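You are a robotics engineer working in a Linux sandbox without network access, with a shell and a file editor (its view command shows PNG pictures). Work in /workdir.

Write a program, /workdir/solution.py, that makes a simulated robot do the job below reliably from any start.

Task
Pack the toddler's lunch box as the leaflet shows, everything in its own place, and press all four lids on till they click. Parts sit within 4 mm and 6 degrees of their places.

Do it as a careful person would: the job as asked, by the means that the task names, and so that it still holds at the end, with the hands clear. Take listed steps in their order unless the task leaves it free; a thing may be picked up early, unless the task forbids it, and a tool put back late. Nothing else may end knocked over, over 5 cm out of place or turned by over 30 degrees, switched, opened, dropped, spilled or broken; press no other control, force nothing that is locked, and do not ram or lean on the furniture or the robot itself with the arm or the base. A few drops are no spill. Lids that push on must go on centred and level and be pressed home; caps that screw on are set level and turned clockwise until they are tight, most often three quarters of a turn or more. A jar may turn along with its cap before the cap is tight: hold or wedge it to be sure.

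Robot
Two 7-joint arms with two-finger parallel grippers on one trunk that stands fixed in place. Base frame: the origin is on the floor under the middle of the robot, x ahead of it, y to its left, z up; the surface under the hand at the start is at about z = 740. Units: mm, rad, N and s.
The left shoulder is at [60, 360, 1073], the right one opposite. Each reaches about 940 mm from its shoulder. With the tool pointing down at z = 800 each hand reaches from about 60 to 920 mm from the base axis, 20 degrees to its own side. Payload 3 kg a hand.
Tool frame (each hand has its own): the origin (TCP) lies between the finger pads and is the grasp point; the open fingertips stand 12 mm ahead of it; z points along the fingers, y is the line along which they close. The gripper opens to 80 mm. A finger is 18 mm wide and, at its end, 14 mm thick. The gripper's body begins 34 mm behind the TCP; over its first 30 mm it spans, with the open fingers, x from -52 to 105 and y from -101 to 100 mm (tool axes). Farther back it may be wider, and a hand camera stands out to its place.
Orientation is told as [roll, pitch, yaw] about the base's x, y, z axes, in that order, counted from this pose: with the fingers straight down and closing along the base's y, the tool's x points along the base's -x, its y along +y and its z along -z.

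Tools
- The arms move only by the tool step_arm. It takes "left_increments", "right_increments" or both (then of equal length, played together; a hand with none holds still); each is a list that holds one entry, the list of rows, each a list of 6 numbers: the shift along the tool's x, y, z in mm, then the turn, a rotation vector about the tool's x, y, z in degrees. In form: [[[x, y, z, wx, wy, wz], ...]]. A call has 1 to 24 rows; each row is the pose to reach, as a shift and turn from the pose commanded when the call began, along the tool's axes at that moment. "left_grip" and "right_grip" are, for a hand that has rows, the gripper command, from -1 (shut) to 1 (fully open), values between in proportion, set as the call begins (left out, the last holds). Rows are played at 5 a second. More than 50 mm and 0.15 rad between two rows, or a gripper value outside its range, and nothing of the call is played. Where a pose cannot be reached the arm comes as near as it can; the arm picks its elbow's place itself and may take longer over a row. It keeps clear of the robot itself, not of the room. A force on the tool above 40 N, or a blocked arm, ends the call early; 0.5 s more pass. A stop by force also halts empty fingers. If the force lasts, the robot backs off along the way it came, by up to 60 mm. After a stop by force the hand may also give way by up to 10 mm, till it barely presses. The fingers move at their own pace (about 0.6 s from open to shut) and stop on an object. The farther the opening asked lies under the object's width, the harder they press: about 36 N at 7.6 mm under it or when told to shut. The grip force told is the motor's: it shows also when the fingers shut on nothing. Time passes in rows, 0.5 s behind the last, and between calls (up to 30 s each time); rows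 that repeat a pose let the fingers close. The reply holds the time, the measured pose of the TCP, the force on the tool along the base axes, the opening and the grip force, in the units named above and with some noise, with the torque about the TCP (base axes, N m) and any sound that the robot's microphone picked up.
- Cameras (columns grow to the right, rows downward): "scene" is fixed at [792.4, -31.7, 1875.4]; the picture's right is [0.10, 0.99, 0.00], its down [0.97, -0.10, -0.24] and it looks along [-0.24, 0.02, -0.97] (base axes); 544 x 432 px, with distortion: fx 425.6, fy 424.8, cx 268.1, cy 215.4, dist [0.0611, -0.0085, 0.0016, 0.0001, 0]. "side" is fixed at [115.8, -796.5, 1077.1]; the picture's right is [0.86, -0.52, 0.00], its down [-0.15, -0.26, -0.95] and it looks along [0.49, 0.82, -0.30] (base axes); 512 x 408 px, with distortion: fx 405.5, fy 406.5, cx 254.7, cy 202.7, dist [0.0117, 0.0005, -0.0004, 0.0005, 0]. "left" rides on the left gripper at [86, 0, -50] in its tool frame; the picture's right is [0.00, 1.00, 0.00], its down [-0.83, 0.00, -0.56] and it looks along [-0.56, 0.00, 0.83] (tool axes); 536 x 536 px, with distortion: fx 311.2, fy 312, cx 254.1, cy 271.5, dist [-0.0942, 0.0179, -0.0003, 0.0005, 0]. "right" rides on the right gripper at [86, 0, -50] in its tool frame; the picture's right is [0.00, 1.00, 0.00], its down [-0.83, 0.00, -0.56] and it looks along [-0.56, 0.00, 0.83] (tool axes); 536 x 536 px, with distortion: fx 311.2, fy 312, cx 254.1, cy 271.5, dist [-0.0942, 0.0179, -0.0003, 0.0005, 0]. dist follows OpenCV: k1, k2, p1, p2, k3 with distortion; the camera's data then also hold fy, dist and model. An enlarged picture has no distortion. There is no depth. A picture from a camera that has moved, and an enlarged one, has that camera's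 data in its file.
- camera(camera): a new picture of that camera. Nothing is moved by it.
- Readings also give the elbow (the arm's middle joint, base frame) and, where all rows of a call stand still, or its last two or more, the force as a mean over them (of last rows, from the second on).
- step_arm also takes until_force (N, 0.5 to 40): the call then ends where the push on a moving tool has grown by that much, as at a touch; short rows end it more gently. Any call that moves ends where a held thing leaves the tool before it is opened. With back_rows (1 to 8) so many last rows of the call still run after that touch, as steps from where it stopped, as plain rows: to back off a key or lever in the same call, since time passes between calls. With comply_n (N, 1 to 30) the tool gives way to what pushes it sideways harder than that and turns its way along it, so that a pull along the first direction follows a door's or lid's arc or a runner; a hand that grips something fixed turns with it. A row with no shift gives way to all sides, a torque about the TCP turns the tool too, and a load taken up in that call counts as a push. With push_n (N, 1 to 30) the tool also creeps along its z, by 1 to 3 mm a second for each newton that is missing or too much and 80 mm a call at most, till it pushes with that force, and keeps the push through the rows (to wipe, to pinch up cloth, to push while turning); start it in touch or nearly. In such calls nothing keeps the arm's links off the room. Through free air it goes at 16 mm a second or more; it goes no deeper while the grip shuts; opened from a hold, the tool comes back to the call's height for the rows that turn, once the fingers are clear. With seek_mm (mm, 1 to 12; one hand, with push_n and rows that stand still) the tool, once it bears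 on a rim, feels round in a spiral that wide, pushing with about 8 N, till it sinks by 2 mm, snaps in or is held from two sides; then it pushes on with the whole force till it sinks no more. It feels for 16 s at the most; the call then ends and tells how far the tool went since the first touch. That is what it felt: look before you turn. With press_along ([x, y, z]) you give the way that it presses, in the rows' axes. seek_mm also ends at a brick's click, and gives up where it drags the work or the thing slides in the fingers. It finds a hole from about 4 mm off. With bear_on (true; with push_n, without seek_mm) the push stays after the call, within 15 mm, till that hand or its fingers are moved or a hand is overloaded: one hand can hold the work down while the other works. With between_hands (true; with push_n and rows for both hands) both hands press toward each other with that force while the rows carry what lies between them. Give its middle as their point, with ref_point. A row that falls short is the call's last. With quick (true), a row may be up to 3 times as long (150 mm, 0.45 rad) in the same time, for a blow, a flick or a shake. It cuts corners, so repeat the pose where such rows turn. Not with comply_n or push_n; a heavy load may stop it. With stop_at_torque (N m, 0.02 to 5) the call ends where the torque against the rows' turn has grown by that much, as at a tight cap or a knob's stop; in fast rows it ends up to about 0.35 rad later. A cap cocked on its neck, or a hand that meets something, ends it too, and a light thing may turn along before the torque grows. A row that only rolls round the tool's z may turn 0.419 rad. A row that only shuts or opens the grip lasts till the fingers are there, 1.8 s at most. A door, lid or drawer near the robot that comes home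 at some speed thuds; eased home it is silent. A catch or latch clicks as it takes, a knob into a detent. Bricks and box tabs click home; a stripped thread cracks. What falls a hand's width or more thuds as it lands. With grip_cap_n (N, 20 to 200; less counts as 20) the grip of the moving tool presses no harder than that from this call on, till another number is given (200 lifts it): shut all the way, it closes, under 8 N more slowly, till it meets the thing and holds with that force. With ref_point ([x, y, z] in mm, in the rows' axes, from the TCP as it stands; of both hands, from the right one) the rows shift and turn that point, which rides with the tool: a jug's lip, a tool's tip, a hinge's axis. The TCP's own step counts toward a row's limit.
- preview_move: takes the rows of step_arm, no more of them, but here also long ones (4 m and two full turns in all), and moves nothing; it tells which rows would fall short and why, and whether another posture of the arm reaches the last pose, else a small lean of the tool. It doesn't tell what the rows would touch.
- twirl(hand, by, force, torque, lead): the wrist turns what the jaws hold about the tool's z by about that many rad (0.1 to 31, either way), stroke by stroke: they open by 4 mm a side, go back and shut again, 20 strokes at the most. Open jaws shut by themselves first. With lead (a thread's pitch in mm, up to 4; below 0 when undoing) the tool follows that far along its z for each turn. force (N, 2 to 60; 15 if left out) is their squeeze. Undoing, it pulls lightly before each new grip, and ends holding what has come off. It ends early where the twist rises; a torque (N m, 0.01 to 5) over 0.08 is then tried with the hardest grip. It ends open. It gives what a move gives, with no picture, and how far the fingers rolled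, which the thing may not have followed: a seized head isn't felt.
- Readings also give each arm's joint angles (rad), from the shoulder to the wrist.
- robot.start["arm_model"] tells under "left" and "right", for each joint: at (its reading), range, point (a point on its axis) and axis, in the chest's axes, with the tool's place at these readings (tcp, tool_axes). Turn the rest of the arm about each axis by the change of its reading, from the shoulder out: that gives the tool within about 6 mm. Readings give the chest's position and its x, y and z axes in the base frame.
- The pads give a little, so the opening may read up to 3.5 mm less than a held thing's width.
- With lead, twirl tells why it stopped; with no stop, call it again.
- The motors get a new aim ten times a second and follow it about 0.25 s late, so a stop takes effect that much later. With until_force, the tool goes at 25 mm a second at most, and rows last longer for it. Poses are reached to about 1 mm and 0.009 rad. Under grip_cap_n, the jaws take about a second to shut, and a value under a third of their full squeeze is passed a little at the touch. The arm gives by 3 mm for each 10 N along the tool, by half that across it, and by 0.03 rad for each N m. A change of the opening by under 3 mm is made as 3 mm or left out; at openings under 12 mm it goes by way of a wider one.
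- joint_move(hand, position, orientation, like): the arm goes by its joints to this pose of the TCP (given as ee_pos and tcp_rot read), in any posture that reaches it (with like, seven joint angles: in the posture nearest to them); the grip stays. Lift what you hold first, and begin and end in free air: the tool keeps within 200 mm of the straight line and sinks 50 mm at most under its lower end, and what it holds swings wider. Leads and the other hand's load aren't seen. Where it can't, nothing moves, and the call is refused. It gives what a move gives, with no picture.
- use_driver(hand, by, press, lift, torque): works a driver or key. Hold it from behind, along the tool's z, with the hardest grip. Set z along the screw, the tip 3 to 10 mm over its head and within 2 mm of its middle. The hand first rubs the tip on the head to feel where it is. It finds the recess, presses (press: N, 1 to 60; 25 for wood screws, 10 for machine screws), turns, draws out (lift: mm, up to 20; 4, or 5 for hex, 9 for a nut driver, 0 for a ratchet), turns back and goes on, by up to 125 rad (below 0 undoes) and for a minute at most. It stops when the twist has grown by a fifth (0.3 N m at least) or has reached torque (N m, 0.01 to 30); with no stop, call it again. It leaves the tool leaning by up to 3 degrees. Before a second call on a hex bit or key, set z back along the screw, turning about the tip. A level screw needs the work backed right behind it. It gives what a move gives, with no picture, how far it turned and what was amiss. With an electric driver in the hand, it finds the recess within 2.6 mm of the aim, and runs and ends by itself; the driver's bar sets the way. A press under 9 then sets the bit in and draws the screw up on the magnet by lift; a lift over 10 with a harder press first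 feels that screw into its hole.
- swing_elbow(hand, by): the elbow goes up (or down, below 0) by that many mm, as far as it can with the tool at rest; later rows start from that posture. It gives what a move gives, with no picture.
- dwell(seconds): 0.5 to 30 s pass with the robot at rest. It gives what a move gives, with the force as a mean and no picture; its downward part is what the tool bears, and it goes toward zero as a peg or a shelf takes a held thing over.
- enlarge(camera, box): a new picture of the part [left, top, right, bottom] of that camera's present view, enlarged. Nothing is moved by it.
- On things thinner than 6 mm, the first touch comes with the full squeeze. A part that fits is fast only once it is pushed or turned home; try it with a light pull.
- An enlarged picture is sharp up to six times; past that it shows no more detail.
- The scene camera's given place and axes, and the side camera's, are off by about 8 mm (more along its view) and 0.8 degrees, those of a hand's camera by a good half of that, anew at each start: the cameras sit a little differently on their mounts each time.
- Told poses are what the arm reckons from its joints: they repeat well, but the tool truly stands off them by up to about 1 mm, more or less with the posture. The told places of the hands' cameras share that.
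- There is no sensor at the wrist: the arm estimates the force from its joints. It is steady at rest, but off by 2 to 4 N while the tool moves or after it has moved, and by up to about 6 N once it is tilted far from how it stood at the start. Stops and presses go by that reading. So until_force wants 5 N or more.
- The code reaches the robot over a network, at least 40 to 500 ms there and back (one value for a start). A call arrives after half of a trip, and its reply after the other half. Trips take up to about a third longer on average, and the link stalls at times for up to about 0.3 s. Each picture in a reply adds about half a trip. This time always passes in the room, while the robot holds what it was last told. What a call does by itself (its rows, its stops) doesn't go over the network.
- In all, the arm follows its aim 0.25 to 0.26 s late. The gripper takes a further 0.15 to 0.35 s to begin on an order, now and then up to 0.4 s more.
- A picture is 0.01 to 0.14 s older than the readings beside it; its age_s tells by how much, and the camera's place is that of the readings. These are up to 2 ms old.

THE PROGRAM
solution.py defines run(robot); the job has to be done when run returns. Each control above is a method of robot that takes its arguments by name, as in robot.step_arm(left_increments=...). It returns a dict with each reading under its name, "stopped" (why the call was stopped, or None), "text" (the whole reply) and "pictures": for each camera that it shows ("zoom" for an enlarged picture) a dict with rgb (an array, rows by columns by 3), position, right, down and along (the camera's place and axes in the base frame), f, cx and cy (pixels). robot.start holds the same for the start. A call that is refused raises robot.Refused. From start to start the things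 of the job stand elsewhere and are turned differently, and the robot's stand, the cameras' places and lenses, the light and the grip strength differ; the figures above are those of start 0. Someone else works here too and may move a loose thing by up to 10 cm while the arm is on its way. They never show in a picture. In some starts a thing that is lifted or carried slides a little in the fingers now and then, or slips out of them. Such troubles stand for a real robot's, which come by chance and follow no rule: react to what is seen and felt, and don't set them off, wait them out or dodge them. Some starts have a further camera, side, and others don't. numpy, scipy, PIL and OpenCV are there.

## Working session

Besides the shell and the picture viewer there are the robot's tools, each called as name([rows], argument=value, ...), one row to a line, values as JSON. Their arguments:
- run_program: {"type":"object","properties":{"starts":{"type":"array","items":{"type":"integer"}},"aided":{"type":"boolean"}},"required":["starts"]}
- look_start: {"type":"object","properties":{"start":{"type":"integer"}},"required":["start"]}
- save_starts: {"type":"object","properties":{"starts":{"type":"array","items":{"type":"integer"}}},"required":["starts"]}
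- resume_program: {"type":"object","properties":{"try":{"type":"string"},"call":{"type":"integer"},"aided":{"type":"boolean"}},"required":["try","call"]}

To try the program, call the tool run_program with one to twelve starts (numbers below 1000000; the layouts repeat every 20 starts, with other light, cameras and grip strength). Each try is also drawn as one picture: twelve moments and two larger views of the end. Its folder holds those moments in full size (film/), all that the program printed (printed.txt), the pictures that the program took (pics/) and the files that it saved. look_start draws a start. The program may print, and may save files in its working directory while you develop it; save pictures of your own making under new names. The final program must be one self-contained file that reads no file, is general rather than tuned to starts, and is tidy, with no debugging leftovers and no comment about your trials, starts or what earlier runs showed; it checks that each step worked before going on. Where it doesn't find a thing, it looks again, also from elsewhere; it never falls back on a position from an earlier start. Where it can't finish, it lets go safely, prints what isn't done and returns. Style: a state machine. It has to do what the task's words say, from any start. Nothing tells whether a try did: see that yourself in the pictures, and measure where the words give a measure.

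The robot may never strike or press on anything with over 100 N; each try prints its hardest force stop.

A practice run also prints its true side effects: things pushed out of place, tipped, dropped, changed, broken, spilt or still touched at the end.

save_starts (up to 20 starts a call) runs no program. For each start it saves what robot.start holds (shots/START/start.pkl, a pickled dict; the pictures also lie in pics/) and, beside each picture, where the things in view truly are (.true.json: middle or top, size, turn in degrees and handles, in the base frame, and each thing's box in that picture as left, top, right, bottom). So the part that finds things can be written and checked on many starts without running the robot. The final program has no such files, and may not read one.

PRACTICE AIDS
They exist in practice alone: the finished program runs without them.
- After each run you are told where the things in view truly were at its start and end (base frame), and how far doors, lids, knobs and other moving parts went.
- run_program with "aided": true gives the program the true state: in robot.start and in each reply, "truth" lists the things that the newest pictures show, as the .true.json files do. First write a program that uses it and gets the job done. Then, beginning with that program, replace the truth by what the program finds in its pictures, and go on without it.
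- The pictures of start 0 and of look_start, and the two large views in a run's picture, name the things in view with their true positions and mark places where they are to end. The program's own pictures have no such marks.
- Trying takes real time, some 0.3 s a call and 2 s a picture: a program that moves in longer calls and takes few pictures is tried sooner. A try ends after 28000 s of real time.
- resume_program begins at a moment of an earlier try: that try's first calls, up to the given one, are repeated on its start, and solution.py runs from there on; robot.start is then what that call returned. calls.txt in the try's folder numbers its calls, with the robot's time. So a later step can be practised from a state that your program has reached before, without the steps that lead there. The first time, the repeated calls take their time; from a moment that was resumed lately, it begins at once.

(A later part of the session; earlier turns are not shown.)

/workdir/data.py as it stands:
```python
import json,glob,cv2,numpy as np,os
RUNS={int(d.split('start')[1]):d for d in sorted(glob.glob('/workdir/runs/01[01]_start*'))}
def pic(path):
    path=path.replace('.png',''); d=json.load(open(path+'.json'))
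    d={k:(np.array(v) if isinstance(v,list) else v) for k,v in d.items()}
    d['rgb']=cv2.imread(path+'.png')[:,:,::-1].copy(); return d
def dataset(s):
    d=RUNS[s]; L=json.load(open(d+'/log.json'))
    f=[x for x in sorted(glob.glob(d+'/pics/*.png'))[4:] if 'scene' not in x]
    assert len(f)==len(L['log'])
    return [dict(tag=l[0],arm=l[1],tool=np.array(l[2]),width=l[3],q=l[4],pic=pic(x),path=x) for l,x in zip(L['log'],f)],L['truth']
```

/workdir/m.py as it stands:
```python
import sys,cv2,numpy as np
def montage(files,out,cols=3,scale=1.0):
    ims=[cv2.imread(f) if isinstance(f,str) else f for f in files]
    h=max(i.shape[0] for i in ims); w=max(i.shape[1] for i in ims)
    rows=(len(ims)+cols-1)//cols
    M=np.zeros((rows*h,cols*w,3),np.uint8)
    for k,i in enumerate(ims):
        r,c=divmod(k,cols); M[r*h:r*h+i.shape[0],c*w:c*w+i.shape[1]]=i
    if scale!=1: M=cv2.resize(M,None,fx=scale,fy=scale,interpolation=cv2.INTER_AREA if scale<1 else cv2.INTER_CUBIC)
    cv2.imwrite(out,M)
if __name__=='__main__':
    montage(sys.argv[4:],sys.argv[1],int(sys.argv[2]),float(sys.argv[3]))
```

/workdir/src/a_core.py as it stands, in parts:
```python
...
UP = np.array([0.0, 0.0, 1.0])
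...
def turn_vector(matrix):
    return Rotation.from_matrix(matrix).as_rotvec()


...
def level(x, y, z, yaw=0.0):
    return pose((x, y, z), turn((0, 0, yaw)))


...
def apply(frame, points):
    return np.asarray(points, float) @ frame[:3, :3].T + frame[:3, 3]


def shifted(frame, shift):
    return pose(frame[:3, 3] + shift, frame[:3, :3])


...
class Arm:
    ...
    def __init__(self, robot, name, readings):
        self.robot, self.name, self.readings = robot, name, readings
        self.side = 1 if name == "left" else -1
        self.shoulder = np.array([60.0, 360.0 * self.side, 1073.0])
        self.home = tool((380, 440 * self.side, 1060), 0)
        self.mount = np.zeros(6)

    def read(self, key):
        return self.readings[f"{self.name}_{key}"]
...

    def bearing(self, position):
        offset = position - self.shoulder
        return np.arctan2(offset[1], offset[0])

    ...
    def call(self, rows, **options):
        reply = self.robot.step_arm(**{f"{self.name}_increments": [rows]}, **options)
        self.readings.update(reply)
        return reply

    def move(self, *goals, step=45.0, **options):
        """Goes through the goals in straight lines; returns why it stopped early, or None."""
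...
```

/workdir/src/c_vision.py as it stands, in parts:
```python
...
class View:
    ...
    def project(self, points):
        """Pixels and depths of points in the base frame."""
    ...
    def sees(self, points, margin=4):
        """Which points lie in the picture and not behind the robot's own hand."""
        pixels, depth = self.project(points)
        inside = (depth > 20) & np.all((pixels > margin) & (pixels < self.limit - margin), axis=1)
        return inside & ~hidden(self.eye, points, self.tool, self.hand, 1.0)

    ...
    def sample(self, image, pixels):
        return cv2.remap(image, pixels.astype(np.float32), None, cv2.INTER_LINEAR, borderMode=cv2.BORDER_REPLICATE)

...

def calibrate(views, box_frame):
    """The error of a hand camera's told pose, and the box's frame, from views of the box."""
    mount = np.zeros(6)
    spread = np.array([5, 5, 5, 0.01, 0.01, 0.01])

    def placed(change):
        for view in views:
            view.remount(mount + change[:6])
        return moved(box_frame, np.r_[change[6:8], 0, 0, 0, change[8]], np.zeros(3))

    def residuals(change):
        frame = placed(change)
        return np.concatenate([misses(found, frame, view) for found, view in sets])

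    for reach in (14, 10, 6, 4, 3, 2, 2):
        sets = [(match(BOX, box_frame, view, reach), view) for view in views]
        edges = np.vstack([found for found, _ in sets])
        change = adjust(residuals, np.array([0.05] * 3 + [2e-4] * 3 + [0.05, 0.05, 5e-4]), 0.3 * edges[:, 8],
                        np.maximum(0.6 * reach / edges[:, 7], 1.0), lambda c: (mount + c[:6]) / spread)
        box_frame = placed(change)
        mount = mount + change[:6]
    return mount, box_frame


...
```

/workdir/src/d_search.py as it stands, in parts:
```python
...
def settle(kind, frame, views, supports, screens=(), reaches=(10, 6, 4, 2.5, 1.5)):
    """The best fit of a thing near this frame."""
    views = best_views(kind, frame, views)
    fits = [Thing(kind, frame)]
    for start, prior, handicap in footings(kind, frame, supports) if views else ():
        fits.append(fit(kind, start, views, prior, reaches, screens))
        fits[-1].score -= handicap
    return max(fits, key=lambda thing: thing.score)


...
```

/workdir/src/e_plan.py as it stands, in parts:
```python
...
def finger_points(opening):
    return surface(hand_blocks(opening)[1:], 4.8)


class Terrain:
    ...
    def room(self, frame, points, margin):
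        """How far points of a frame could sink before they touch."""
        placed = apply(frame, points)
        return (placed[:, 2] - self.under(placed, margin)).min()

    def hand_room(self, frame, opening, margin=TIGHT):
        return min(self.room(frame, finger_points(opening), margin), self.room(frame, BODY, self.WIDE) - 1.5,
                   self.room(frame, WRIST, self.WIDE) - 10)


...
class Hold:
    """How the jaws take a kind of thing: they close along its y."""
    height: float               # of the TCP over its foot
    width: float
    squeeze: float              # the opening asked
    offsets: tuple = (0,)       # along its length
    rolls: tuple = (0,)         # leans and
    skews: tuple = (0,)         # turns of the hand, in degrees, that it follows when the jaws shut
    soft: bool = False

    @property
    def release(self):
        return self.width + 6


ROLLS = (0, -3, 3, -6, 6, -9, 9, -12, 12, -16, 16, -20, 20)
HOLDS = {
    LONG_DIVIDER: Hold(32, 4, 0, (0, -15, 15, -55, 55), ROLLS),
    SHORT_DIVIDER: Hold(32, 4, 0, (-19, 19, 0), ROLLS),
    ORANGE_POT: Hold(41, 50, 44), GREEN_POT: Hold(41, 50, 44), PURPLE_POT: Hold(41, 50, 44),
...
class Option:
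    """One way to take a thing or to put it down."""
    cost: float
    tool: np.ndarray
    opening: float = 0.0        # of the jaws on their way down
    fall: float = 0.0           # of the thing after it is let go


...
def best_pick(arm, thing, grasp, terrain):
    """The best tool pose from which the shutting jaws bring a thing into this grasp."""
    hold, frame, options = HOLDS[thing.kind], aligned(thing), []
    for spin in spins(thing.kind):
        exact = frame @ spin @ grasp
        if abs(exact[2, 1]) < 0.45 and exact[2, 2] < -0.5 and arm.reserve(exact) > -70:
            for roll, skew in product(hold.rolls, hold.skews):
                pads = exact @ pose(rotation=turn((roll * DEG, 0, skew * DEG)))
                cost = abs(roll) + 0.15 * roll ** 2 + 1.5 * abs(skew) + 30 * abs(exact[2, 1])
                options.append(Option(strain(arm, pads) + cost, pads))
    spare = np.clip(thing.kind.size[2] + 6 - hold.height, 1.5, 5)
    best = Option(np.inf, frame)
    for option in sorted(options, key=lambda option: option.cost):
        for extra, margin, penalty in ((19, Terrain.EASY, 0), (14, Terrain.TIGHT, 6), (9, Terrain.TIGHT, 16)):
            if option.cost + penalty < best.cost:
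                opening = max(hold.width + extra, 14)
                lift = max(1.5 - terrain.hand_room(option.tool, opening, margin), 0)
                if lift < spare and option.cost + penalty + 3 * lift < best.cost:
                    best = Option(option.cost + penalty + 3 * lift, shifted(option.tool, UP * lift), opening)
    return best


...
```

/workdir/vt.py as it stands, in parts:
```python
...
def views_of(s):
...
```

```bash
cd /workdir; sed -n '/^def run/,$p' runs/007_start0/solution.py; cat runs/007_start0/printed.txt | head -c 5000; sed -n '/^def run/,$p' runs/008_start0/solution.py;  cat runs/008_start0/printed.txt | head -c 6000
```

```text
def run(robot):
    d=D(robot)
    B,_=tru(d,'lunch box')
    d.go('right',[400,-400,930],ori(-30),grip=40); zoom(d,'side',[400,-400,950],55); zoom(d,'side',[400,-400,990],150)
    d.go('right',[400,-400,930],ori(60),grip=40); zoom(d,'side',[400,-400,950],55); zoom(d,'side',[400,-400,990],150)
    d.go('right',[400,-400,1000],ori(0),grip=40)
    h='left'
    for name,i,uv,yaw in [('long divider',0,(-18,14.5),90),('short divider',1,(-18,-20),0),('short divider',0,(-18,49),0)]:
        c,_=tru(d,name,i)
        d.go(h,[c[0],c[1],840],ori(90),grip=22)
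        d.go(h,[c[0],c[1],778],ori(90),step=20,v='down')
        d.go(h,grip=0,hold=4,v='grip')
        d.go(h,[c[0],c[1],850],ori(90),step=20,v='up')
        x,y=B[0]+uv[0],B[1]+uv[1]
        d.go(h,[x,y,850],ori(yaw))
        d.go(h,[x,y,820],ori(yaw),v='over'); robot.camera(camera=h)
        d.go(h,[x,y,772],ori(yaw),step=5,until_force=12,v='insert')
        d.go(h,grip=20,hold=2,v='open')
        d.go(h,[x,y,860],ori(yaw)); now(d,name)
    d.go(h,[500,400,950],ori(0),grip=80)
    h='right'
    for name,v_ in [('purple snack pot',83.5),('green snack pot',14.5),('orange snack pot',-54.5)]:
        c,_=tru(d,name)
        d.go(h,[c[0],c[1],850],ori(90),grip=70)
        d.go(h,[c[0],c[1],782],ori(90),step=20,v='down')
        d.go(h,grip=44,hold=4,v='grip')
        d.go(h,[c[0],c[1],860],ori(90),step=20,v='up')
        x,y=B[0]+15.5,B[1]+v_
        d.go(h,[x,y,860],ori(90))
        d.go(h,[x,y,810],ori(90),v='over'); robot.camera(camera=h)
        d.go(h,[x,y,780],ori(90),step=3,until_force=6,v='insert')
        d.go(h,grip=56,hold=2,v='open')
        d.go(h,[x,y,860],ori(90)); now(d,name)
    robot.camera(camera=h)
down [792. 333. 778.] -> [792.3, 333.7, 778.0] F [1.0, -0.5, -0.9] w 22.3 0.0  
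grip [792.3 333.7 778. ] -> [792.3, 333.5, 778.1] F [0.9, -0.5, -0.8] w 3.3 36.0  
up [792. 333. 850.] -> [792.4, 332.9, 850.3] F [1.1, -1.6, -2.2] w 3.3 35.5  
over [627.   64.5 820. ] -> [627.0, 64.5, 820.1] F [0.7, -0.4, -1.6] w 3.3 36.2  
insert [627.   64.5 772. ] -> [628.2, 63.9, 775.9] F [-0.3, 1.2, 8.3] w 3.3 36.2  
open [628.2  63.9 775.9] -> [628.3, 63.9, 775.9] F [1.3, -0.3, 2.1] w 20.2 0.1  
   NOW [('long divider', [628.0, 63.0, 762.0], -90.0, 0)]
down [756. 332. 778.] -> [755.7, 331.8, 778.5] F [1.1, -0.6, 0.9] w 20.2 0.1  
grip [755.7 331.8 778.5] -> [755.7, 331.6, 778.4] F [1.2, -0.2, 0.5] w 3.8 35.7  
up [756. 332. 850.] -> [756.3, 332.1, 849.9] F [2.1, -0.2, -2.5] w 3.8 35.3  
over [627.  30. 820.] -> [626.5, 30.8, 819.8] F [1.0, -0.8, -1.3] w 3.8 35.9  
insert [627.  30. 772.] -> [628.3, 29.6, 792.4] F [0.7, 0.0, -1.3] w 3.8 35.9 stopped in row 8 (left hand): the force on the tool changed by as much as was asked; the commanded pose now lies on the row's line, as far along as the tool got ["stopped in row 8 (left hand): the force on the tool changed by as much as was asked; the commanded pose now lies on the row's line, as far along as the tool got"]
open [628.3  29.6 792.4] -> [627.4, 30.7, 792.5] F [0.7, -1.2, -0.2] w 19.6 0.2  
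   NOW [('short divider', [720.0, 332.0, 764.0], -90.0, 0), ('short divider', [628.0, 30.0, 762.0], 180.0, 0)]
down [720. 332. 778.] -> [720.1, 331.6, 778.3] F [0.3, -0.7, -0.5] w 22.6 0.0  
grip [720.1 331.6 778.3] -> [720.1, 331.6, 778.3] F [0.3, -0.6, -0.5] w 3.8 35.5  
up [720. 332. 850.] -> [719.9, 331.4, 849.8] F [1.5, -0.3, -3.3] w 3.8 36.2  
over [627.  99. 820.] -> [627.4, 99.9, 819.6] F [0.0, 0.0, -1.3] w 3.8 35.8  
insert [627.  99. 772.] -> [628.1, 98.4, 792.4] F [0.1, 0.6, 0.6] w 3.8 36.3 stopped in row 9 (left hand): the force on the tool changed by as much as was asked; the commanded pose now lies on the row's line, as far along as the tool got ["stopped in row 9 (left hand): the force on the tool changed by as much as was asked; the commanded pose now lies on the row's line, as far along as the tool got"]
open [628.1  98.4 792.4] -> [627.1, 98.5, 792.5] F [0.6, 0.6, -0.5] w 19.6 0.0  
   NOW [('short divider', [628.0, 98.0, 762.0], -180.0, 0), ('short divider', [628.0, 30.0, 762.0], -180.0, 0)]
down [ 623. -435.  782.] -> [622.6, -435.7, 782.5] F [0.5, 0.3, -0.2] w 70.0 0.1  
grip [ 622.6 -435.7  782.5] -> [622.7, -435.6, 782.6] F [0.5, 0.3, -0.2] w 48.4 21.6  
up [ 623. -435.  860.] -> [623.7, -435.0, 860.3] F [0.4, 2.4, -1.9] w 48.4 20.9  
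over [660.5 133.5 810. ] -> [660.7, 133.2, 809.7] F [-0.2, 1.4, 0.0] w 48.4 21.0  
insert [660.5 133.5 780. ] -> [661.2, 133.2, 791.9] F [-0.1, 1.7, 0.2] w 48.4 21.1 stopped in row 9 (right hand): the force on the tool changed by as much as was asked; the commanded pose now lies on the row's line, as far along as the tool got ["stopped in row 9 (right hand): the force on the tool changed by as much as was asked; the commanded pose now lies on the row's line, as far along as the tool got"]
open [661.2 133.2 791.9] -> [661.2, 133.3, 791.9] F [-0.1, 1.8, -0.2] w 56.5 0.0  
   NOW [('purple snack pot', [661.0, 134.0, 763.0], -28.0, 0)]
down [ 502. -125.  782.] -> [502.3, -125.1, 781.6] F [-0.8, 0.9, 0.1] w 70.5 0.0  
grip [ 502.3 -125.1  781.6] -> [502.2, -125.0, 781.7] F [0.0, 0.8, 0.2] w 48.9 20.9  
up [ 502. -125.  860.] -> [501.9, -125.3, 859.8] F [0.1, 3.1, -3.0] w 48.9 21.1  
over [660.5  64.5 810. ] -> [660.3, 64.8, 810.0] F [0.4, 2.5, -0.6] w 48.9 21.2  
insert [660.5  64.5 780. ] -> [661.3, 64.7, 791.8] F [-0.8, 2.1, 0.7] w 48.9 20.8 stopped in row 9 (right hand): the force on the tool changed by as much as was asked; the commanded pose now lies on the row's line, as far along as the tool got ["stopped in row 9 (right hand): the force on the tool changed by as much as was asked; the commanded pose now lies on the row's line, as far along as the tool got"]
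open [661.3  64.7 791.8] -> [661.2, 64.7, 791.8] F [-0.8, 1.3, 0.6] w 55.9 0.0  
   NOW [('green snack pot', [661.0, 65.0, 763.0], -134.0, 0)]
down [ 596. -131.  782.] -> [596.5, -130.4, 782.3] F [0.6, 1.1, -0.2] w 69.9 0.2  
grip [ 596.5 -130.4  782.3] -> [596.6, -130.4, 782.2] F [0.8, 1.2, -0.1] w 48.6 21.4  
up [ 596. -131.  860.] -> [595.5, -131.2, 860.1] F [-0.3, 1.3, -2.4] w 48.6 20.6  
over [660.5  -4.5 810. ] -> [660.6, -4.5, 810.2] F [-0.1, 1.6, -1.3] w 48.6 21.6  
insert [660.5  -4.5 780. ] -> [661.2, -4.4, 791.9] F [-0.1, 0.9, -0.5] w 48.6 21.5 stopped in row 9 (right hand): the force on the tool changed by as much as was asked; the commanded pose now lies on the row's line, as far along as the tool got ["stopped in row 9 (right hand): the force on the tool changed by as much as was asked; the commanded pose now lies on the row's line, as far along as the tool got"]
open [661.2  -4.4 791.9] -> [661.0, -4.2, 791.8] F [2.0, 1.0, -0.2] w 55.6 0.0  
   NOW [('orange sndef run(robot):
    d=D(robot)
    B=np.array([645.5,50])
    h='right'
    for c,v_,err in [((518,-432),83.5,0),((489,-261),14.5,0),((607,-231),-54.5,0)]:
        d.go(h,[c[0],c[1],850],ori(90),grip=76)
        d.go(h,[c[0],c[1],757],ori(90),step=20)
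        d.go(h,grip=50,hold=4,v='grip')
        d.go(h,[c[0],c[1],860],ori(90),step=20)
        x,y=B[0]+15.5,B[1]+v_+err
        d.go(h,[x,y,860],ori(90))
        d.go(h,[x,y,810],ori(90)); robot.camera(camera=h)
        d.go(h,[x,y,785],ori(90),step=3,until_force=6,v='insert')
        d.go(h,grip=63,hold=2)
        d.go(h,[x,y,830],ori(90)); robot.camera(camera=h)
        d.go(h,grip=0,hold=2)
        d.go(h,[x,y,785],ori(90),step=3,until_force=6,v='touch')
        d.go(h,push_n=15,hold=8,v='press15')
        d.go(h,push_n=28,hold=8,v='press28')
        d.go(h,[x,y,860],ori(90))
    now(d,'pot')
    d.go(h,[500,-400,950],ori(0),grip=80)
    h='left'
    for c,yaw,top,uv,zr in [((634,326),-11,772,(-51.5,83.5),809),((474,323),0,756,(-51.5,-54.5),793),((820,151),1,762,(-51.5,83.5),809)]:
        d.go(h,[c[0],c[1],850],ori(yaw),grip=72)
        d.go(h,[c[0],c[1],top+3],ori(yaw),step=20)
        d.go(h,grip=46,hold=4,v='grip')
        d.go(h,[c[0],c[1],860],ori(yaw),step=20)
        x,y=B+uv
        d.go(h,[x,y,860],ori(0))
        d.go(h,[x,y,zr],ori(0),step=10,v='over'); robot.camera(camera=h)
        d.go(h,grip=57,hold=2)
        d.go(h,[x,y,860],ori(0))
    for c,yaw,top,uv,zr,w in [((485-20*np.cos(.19),190+20*np.sin(.19)),-11,756,(66.5,58.75+20),809,16),((498-20*np.cos(.94),59-20*np.sin(.94)),54-180,756,(66.5,-58.75+20),809,16),((828,42),57-180,786,(-18,-103),809,20)]:
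        d.go(h,[c[0],c[1],850],ori(yaw),grip=40)
        d.go(h,[c[0],c[1],top+3],ori(yaw),step=20)
        d.go(h,grip=w-6,hold=4,v='grip')
        d.go(h,[c[0],c[1],870],ori(yaw),step=20)
        x,y=B+uv; py=0 if w==20 else (-90 if yaw>-90 else -90)
        if yaw==54-180: py=-270+360 if 0 else 90
        d.go(h,[x,y,870],ori(py/2+yaw/2))
        d.go(h,[x,y,870],ori(py))
        d.go(h,[x,y,zr],ori(py),step=10,v='over'); robot.camera(camera=h)
        d.go(h,grip=w+7,hold=2)
        d.go(h,[x,y,870],ori(py))
    d.go(h,[500,400,950],ori(0),grip=80)
    zoom(d,'scene',[645,50,770],150)
    h='right'
    d.go(h,[745,-240,850],ori(90),grip=60)
    d.go(h,[745,-240,775],ori(90),step=20)
    d.go(h,grip=0,hold=4,v='grip')
    d.go(h,[745,-240,870],ori(90),step=20,v='up')
    d.go(h,[B[0],B[1],870],ori(90)); robot.camera(camera=h); zoom(d,'side',[645,50,800],150)
    d.go(h,[B[0],B[1],810],ori(90),step=4,until_force=8,v='touch'); zoom(d,'side',[645,50,800],150)
    d.go(h,push_n=15,hold=8,v='press15')
    d.go(h,push_n=30,hold=12,v='press30'); zoom(d,'side',[645,50,800],150)
    d.go(h,grip=40,hold=2)
    d.go(h,[B[0],B[1],900],ori(90))
grip [ 517.3 -431.8  756.6] -> [517.3, -431.7, 756.6] F [0.4, 0.9, 0.8] w 55.2 22.0  
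insert [661.  133.5 785. ] -> [661.2, 133.8, 792.7] F [-0.8, 2.4, 2.0] w 55.2 21.7 stopped in row 8 (right hand): the force on the tool changed 
touch [661.  133.5 785. ] -> [661.3, 133.9, 799.5] F [0.1, 0.3, 1.6] w 0.0 25.6 stopped in row 13 (right hand): the force on the tool change ['heard: snap']
press15 [661.3 133.9 799.5] -> [662.2, 134.4, 799.1] F [-1.6, -1.5, 15.0] w 0.0 26.3  
press28 [662.2 134.4 799.1] -> [663.6, 135.8, 798.9] F [-4.9, -3.9, 27.1] w 0.0 25.8  
grip [ 489.8 -260.2  757.6] -> [489.8, -260.5, 757.6] F [-0.1, 1.9, -0.9] w 55.5 21.1  
insert [661.   64.5 785. ] -> [661.6, 65.2, 793.8] F [0.2, 2.3, 0.6] w 55.4 22.0 stopped in row 8 (right hand): the force on the tool changed 
touch [661.   64.5 785. ] -> [661.5, 64.4, 799.4] F [0.8, 2.0, 1.8] w 0.0 28.4 stopped in row 13 (right hand): the force on the tool change 
press15 [661.5  64.4 799.4] -> [662.2, 65.1, 798.9] F [-2.1, 0.6, 14.4] w 0.0 28.0  
press28 [662.2  65.1 798.9] -> [663.7, 66.2, 797.8] F [-4.1, -1.6, 28.2] w 0.0 27.7  ['heard: snap']
grip [ 609.5 -230.4  763.6] -> [609.9, -228.6, 764.0] F [1.0, 1.0, 12.7] w 50.4 1.0  
insert [661.   -4.5 785. ] -> [661.4, -4.4, 791.9] F [0.8, 0.6, 1.4] w 50.2 0.0 stopped in row 9 (right hand): the force on the tool changed 
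touch [661.   -4.5 785. ] -> [660.7, -4.3, 793.9] F [-0.6, 1.2, 1.7] w 0.0 28.1 stopped in row 14 (right hand): the force on the tool change 
press15 [660.7  -4.3 793.9] -> [662.1, -3.8, 793.9] F [-3.0, -0.8, 15.3] w 0.0 27.9  
press28 [662.1  -3.8 793.9] -> [663.2, -3.0, 793.8] F [-6.1, -2.5, 28.5] w 0.0 28.0  
   NOW [('purple snack pot', [661.0, 134.0, 763.0], -28.0, 0), ('green snack pot', [661.0, 63.0, 763.0], -133.0, 0), ('orange snack pot', [661.0, -5.0, 763.0], 84.0, 0), ('snack pot lid', [662.0, 134.0, 782.0], -78.0, 0)]
grip [634.6 326.3 775.2] -> [634.6, 326.2, 775.3] F [-1.5, -0.1, -0.5] w 48.4 9.9  
over [594.  133.5 809. ] -> [594.3, 134.0, 809.5] F [0.0, -0.3, -1.4] w 48.4 9.5  
grip [474.1 322.9 758.7] -> [474.1, 322.9, 758.7] F [0.5, -0.7, 0.8] w 45.1 1.4 stopped in row 2 (left hand): the held thing left the tool;  
over [594.   -4.5 793. ] -> [594.2, -4.7, 793.7] F [0.9, 1.2, -0.1] w 45.1 2.1  
grip [819.7 150.5 764.4] -> [819.8, 150.5, 764.4] F [0.6, -1.0, -1.7] w 48.4 10.0  
over [594.  133.5 809. ] -> [593.9, 133.0, 808.9] F [1.5, 1.2, 0.5] w 48.4 9.8  
grip [465.5 194.4 758.8] -> [465.5, 194.4, 758.8] F [1.2, 0.7, -1.5] w 17.2 24.2  
over [712.  128.8 809. ] -> [712.1, 128.7, 808.6] F [1.2, -1.1, -0.6] w 17.2 24.7  
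grip [487.2  42.  761.3] -> [487.3, 42.0, 760.8] F [1.5, 1.1, 2.7] w 17.2 25.0  
over [712.   11.2 809. ] -> [712.1, 11.9, 808.7] F [0.8, -0.9, -0.4] w 17.2 25.2  
 [828.  42. 850.] -> [734.3, 17.9, 865.9] F [0.9, 0.9, -1.9] w 40.4 0.0  ['left hand out of reach, approached as far as the arm can: row 4 (row 4: joint 7 at its end (1 is at the shoulder); short by 2.0 mm and 0.052 rad)']
 [828.  42. 789.] -> [733.2, 16.4, 865.5] F [0.0, -1.1, -1.6] w 40.4 0.2  ['left hand out of reach, approached as far as the arm can: row 1 (row 1: joint 7 at its end (1 is at the shoulder); short by 8.0 mm and 0.14 rad)']
grip [733.2  16.4 865.5] -> [734.3, 16.6, 865.4] F [0.7, 0.9, -1.8] w 14.2 0.0  
 [828.  42. 870.] -> [734.3, 16.6, 865.4] F [0.7, 0.9, -1.8] w 14.2 0.1  ['left hand out of reach, approached as far as the arm can: row 1 (row 1: joint 7 at its end (1 is at the shoulder); short by 7.0 mm and 0.14 rad)']
over [627.5 -53.  809. ] -> [627.2, -53.3, 809.2] F [0.8, 0.4, 0.0] w 14.2 0.0  
Traceback (most recent call last):
  File "solution.py", line 105, in run
    zoom(d,'scene',[645,50,770],150)
    ~~~~^^^^^^^^^^^^^^^^^^^^^^^^^^^^
  File "solution.py", line 45, in zoom
    pic=campic(d,h) if h in('left','right') else d.r.start['pictures'][h]
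                                                 ~~~~~~~~~~~~~~~~~~~~~^^^
KeyError: 'scene'
```

```bash
cd /workdir; ls runs/008_start0/pics/*.png runs/007_start0/pics/*.png | xargs -n1 basename | tr '\n' ' '; python m.py a.png 4 0.7 $(ls runs/007_start0/pics/*_left.png runs/007_start0/pics/*_right.png runs/008_start0/pics/*_left.png runs/008_start0/pics/*_right.png runs/009_start0/pics/*_left.png runs/009_start0/pics/*_right.png| head -24)
```

```text
000_left.png 000_right.png 000_scene.png 000_side.png 002_zoom.png 003_zoom.png 006_zoom.png 007_zoom.png 017_left.png 022_scene.png 031_left.png 035_scene.png 044_left.png 049_scene.png 059_right.png 064_scene.png 072_right.png 077_scene.png 085_right.png 090_scene.png 091_right.png 095_right.png 104_right.png 108_right.png 123_right.png 128_right.png 142_right.png 147_right.png 154_scene.png 163_left.png 173_left.png 183_left.png 194_left.png 205_left.png 217_left.png 
```

View /workdir/a.png

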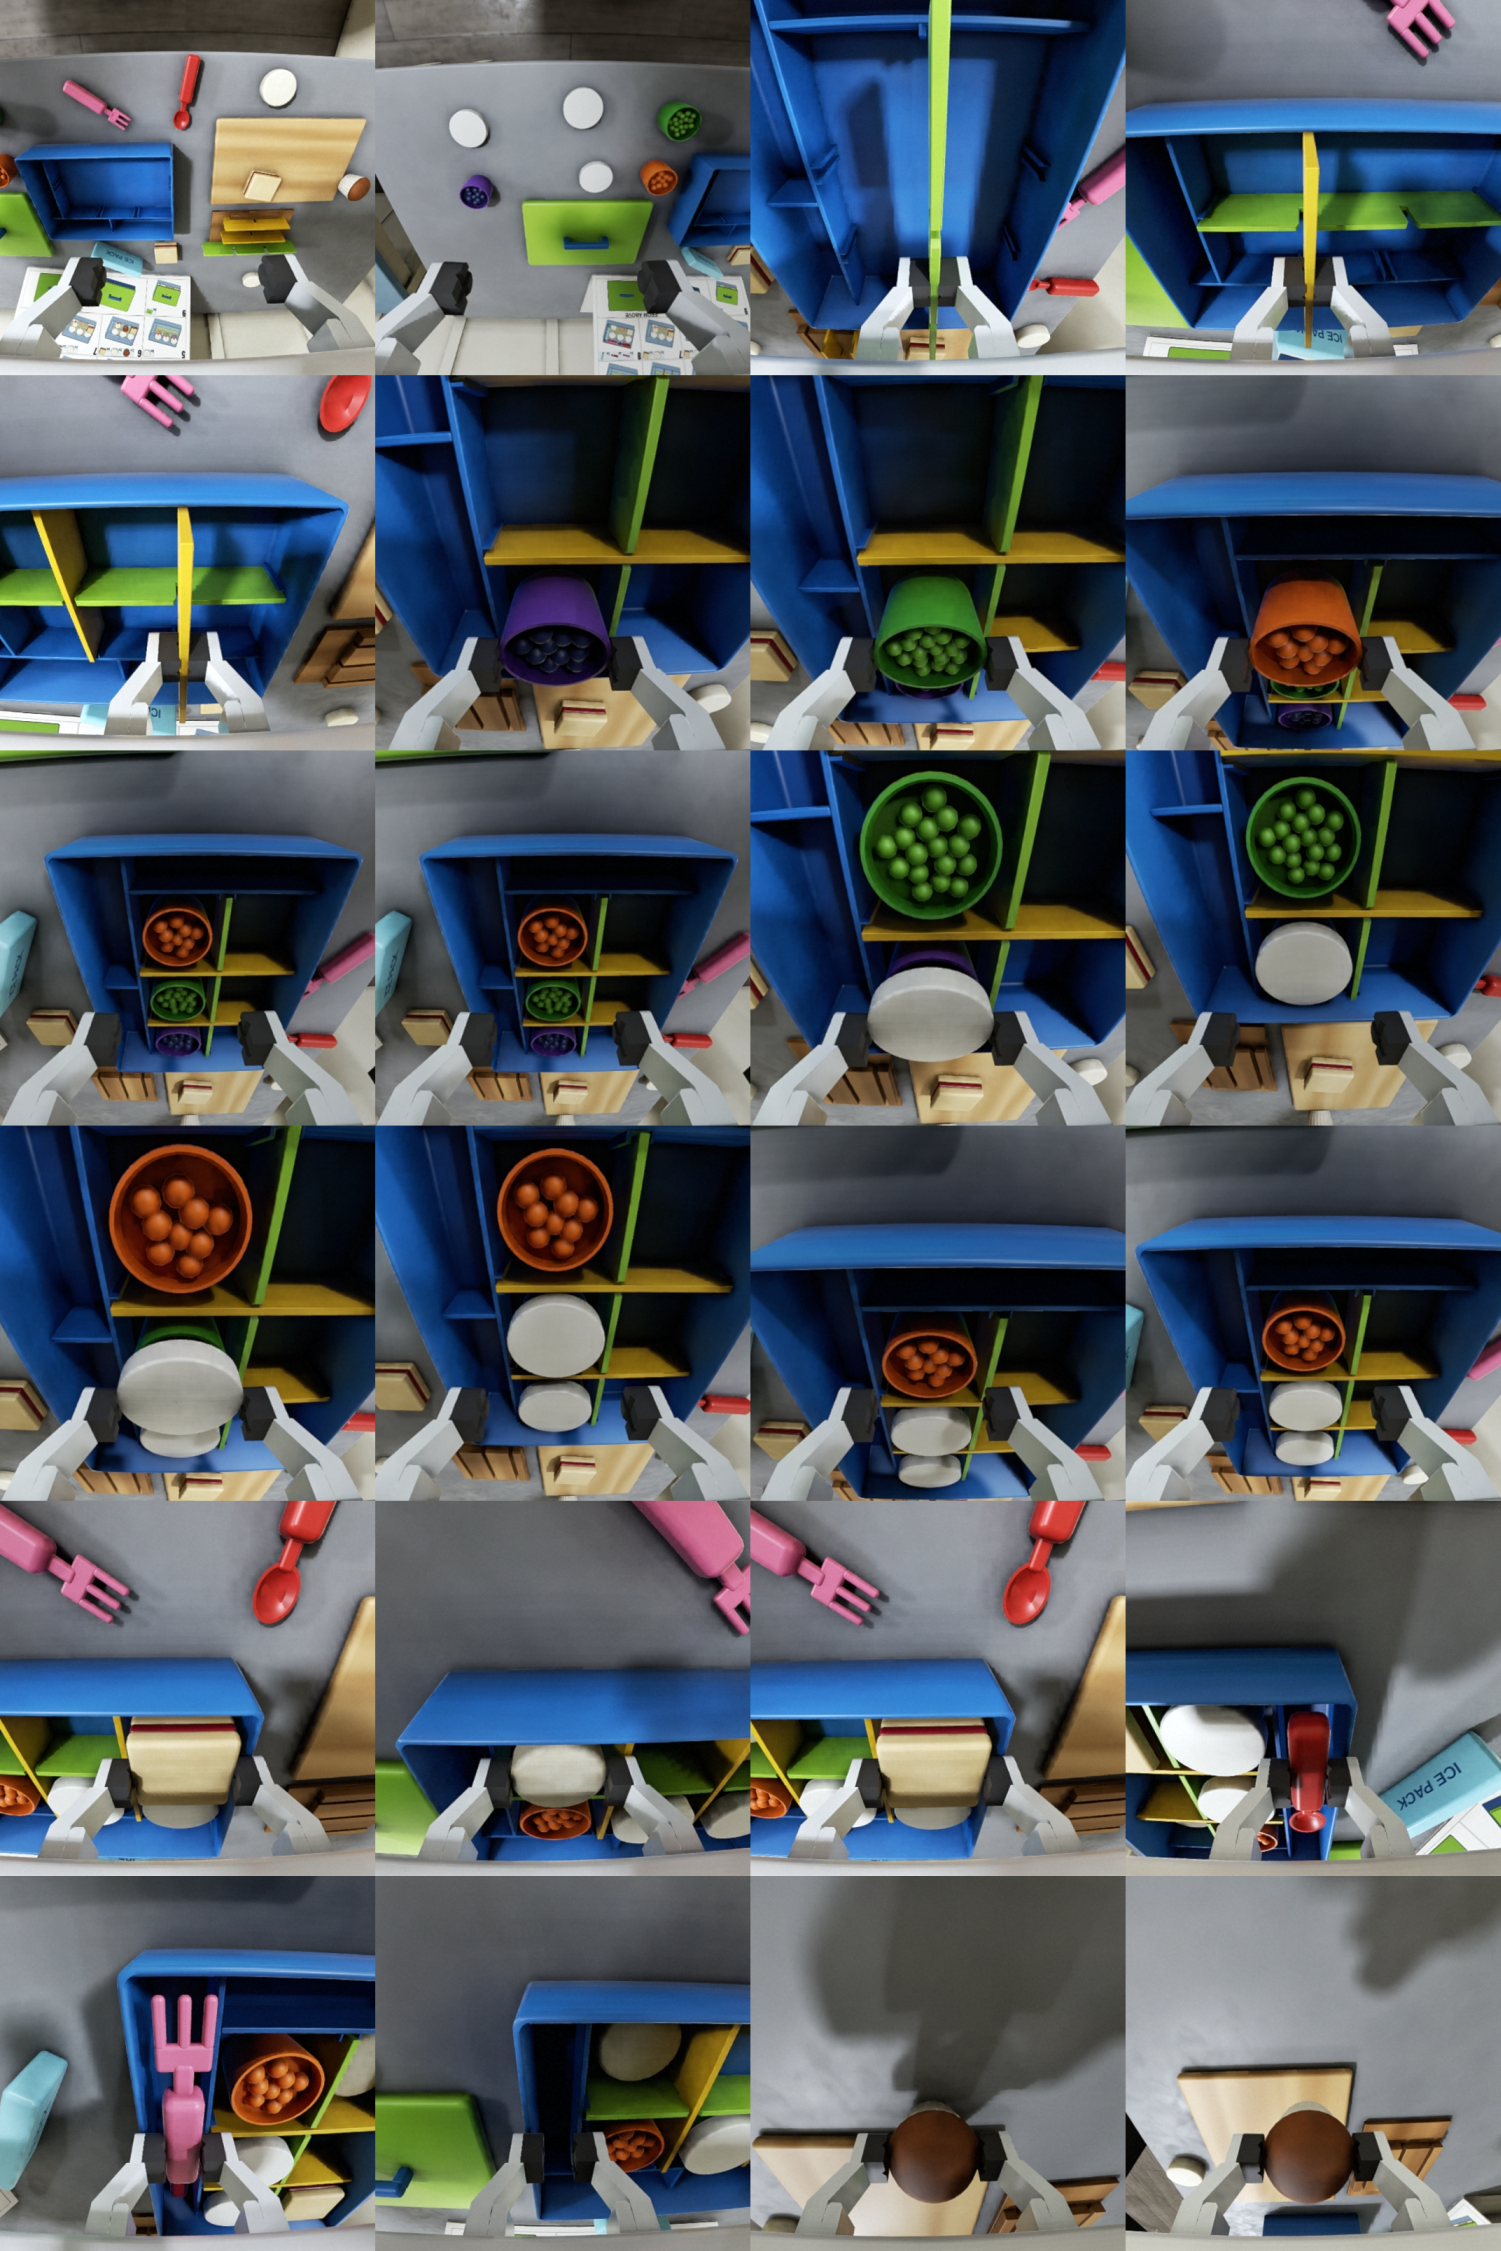

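```bash
cd /workdir
python - <<'EOF'
import re
p='src/a_core.py'; s=open(p).read()
s=s.replace("""        self.mount = np.zeros(6)

    def read""","""        self.mount, self.balance = np.zeros(6), np.ones(3)      # its camera's pose error and colour cast
        self.clicked = False

    def read""")
s=s.replace("""    def bearing(self, position):""","""    @property
    def opening(self):
        return self.read("grip_width")

    @property
    def holding(self):
        return self.read("grip_force") > 0.7 and self.opening > 1.5

    def bearing(self, position):""")
s=s.replace("""        self.readings.update(reply)
        return reply
""","""        self.readings.update(reply)
        self.clicked |= "snap" in reply["text"].partition("heard")[2]
        return reply
""")
open(p,'w').write(s)

p='src/c_vision.py'; s=open(p).read()
s=s.replace('''def calibrate(views, box_frame):''','''def close_to(start, about, slacks, axes=np.eye(3)):
    """Prior for a thing near its start; slacks are for the shifts of a point and the turns, along these axes."""
    def prior(frame):
        shift = apply(frame, about) - apply(start, about)
        return np.r_[shift @ axes, turn_vector(frame[:3, :3] @ start[:3, :3].T) @ axes] / slacks
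    return prior


def facing(box_frame, views):
    """The box's frame the right way round: its outline is the same both ways, but not its partitions."""
    def evidence(frame):
        total = 0.0
        for view, partition in product(views, PARTITIONS[:2]):
            low, high = partition.min(0), partition.max(0)
            across = np.eye(3)[np.argmin(high - low)]
            middle, along = (low + high) / 2 + UP * high[2] / 2, (high - low) * (1 - across - UP)
            line = middle + np.linspace(-0.4, 0.4, 25)[:, None] * along
            points = apply(frame, line[:, None] + np.arange(-4, 5)[:, None] * across)
            if view.sees(points[:, 4]).all():
                light = view.sample(view.image, view.project(points.reshape(-1, 3))[0].reshape(25, 9, 2)).sum(2)
                total += abs(np.median(np.diff(np.log(light + 15)), axis=0)).sum()
        return total

    return max((box_frame, box_frame @ level(0, 0, 0, np.pi)), key=evidence)


def calibrate(views, box_frame):''')
open(p,'w').write(s)

p='src/e_plan.py'; s=open(p).read()
s=s.replace("return self.width + 6","return max(self.width + 6, 14)")
s=s.replace("shifted(option.tool, UP * lift), opening)","shifted(option.tool, UP * lift), opening, lift)")
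s=s.replace("""    fall: float = 0.0           # of the thing after it is let go""","""    fall: float = 0.0           # how far the tool stays above where it would be with more room""")
s=s.replace("""    def hand_room(self, frame, opening, margin=TIGHT):
        return min(self.room(frame, finger_points(opening), margin),""","""    def hand_room(self, frame, opening, margin=TIGHT):
        return min(self.room(frame, finger_points(round(opening)), margin),""")
open(p,'w').write(s)
EOF
cat > t10.py <<'EOF'
from vt import *
import sys
for s in RUNS:
    D,T,res=views_of(s); V=[e['view'] for e in D if e['tag']=='calib']; B=res['left'][1]
    import builtins
    def mx(a,key): 
        print(s,[round(key(x),2) for x in a]); return a[0]
    src=open('src/c_vision.py').read(); f=src[src.index('def facing'):src.index('def calibrate')].replace('return max(','return mx(').replace('def facing','def f2')
    exec(f); f2(B,V)
EOF
python t10.py
```

```text
26 [np.float32(22.56), np.float32(2.66)]
20 [np.float32(24.39), np.float32(2.48)]
21 [np.float32(26.07), np.float32(2.38)]
22 [np.float32(23.66), np.float32(2.39)]
23 [np.float32(25.85), np.float32(2.23)]
24 [np.float32(22.75), np.float32(2.48)]
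25 [np.float32(23.17), np.float32(2.69)]
27 [np.float32(25.45), np.float32(2.55)]
28 [np.float32(24.32), np.float32(3.03)]
29 [np.float32(25.84), np.float32(3.32)]
31 [np.float32(24.79), np.float32(2.35)]
34 [np.float32(26.36), np.float32(2.63)]
38 [np.float32(24.84), np.float32(2.45)]
```

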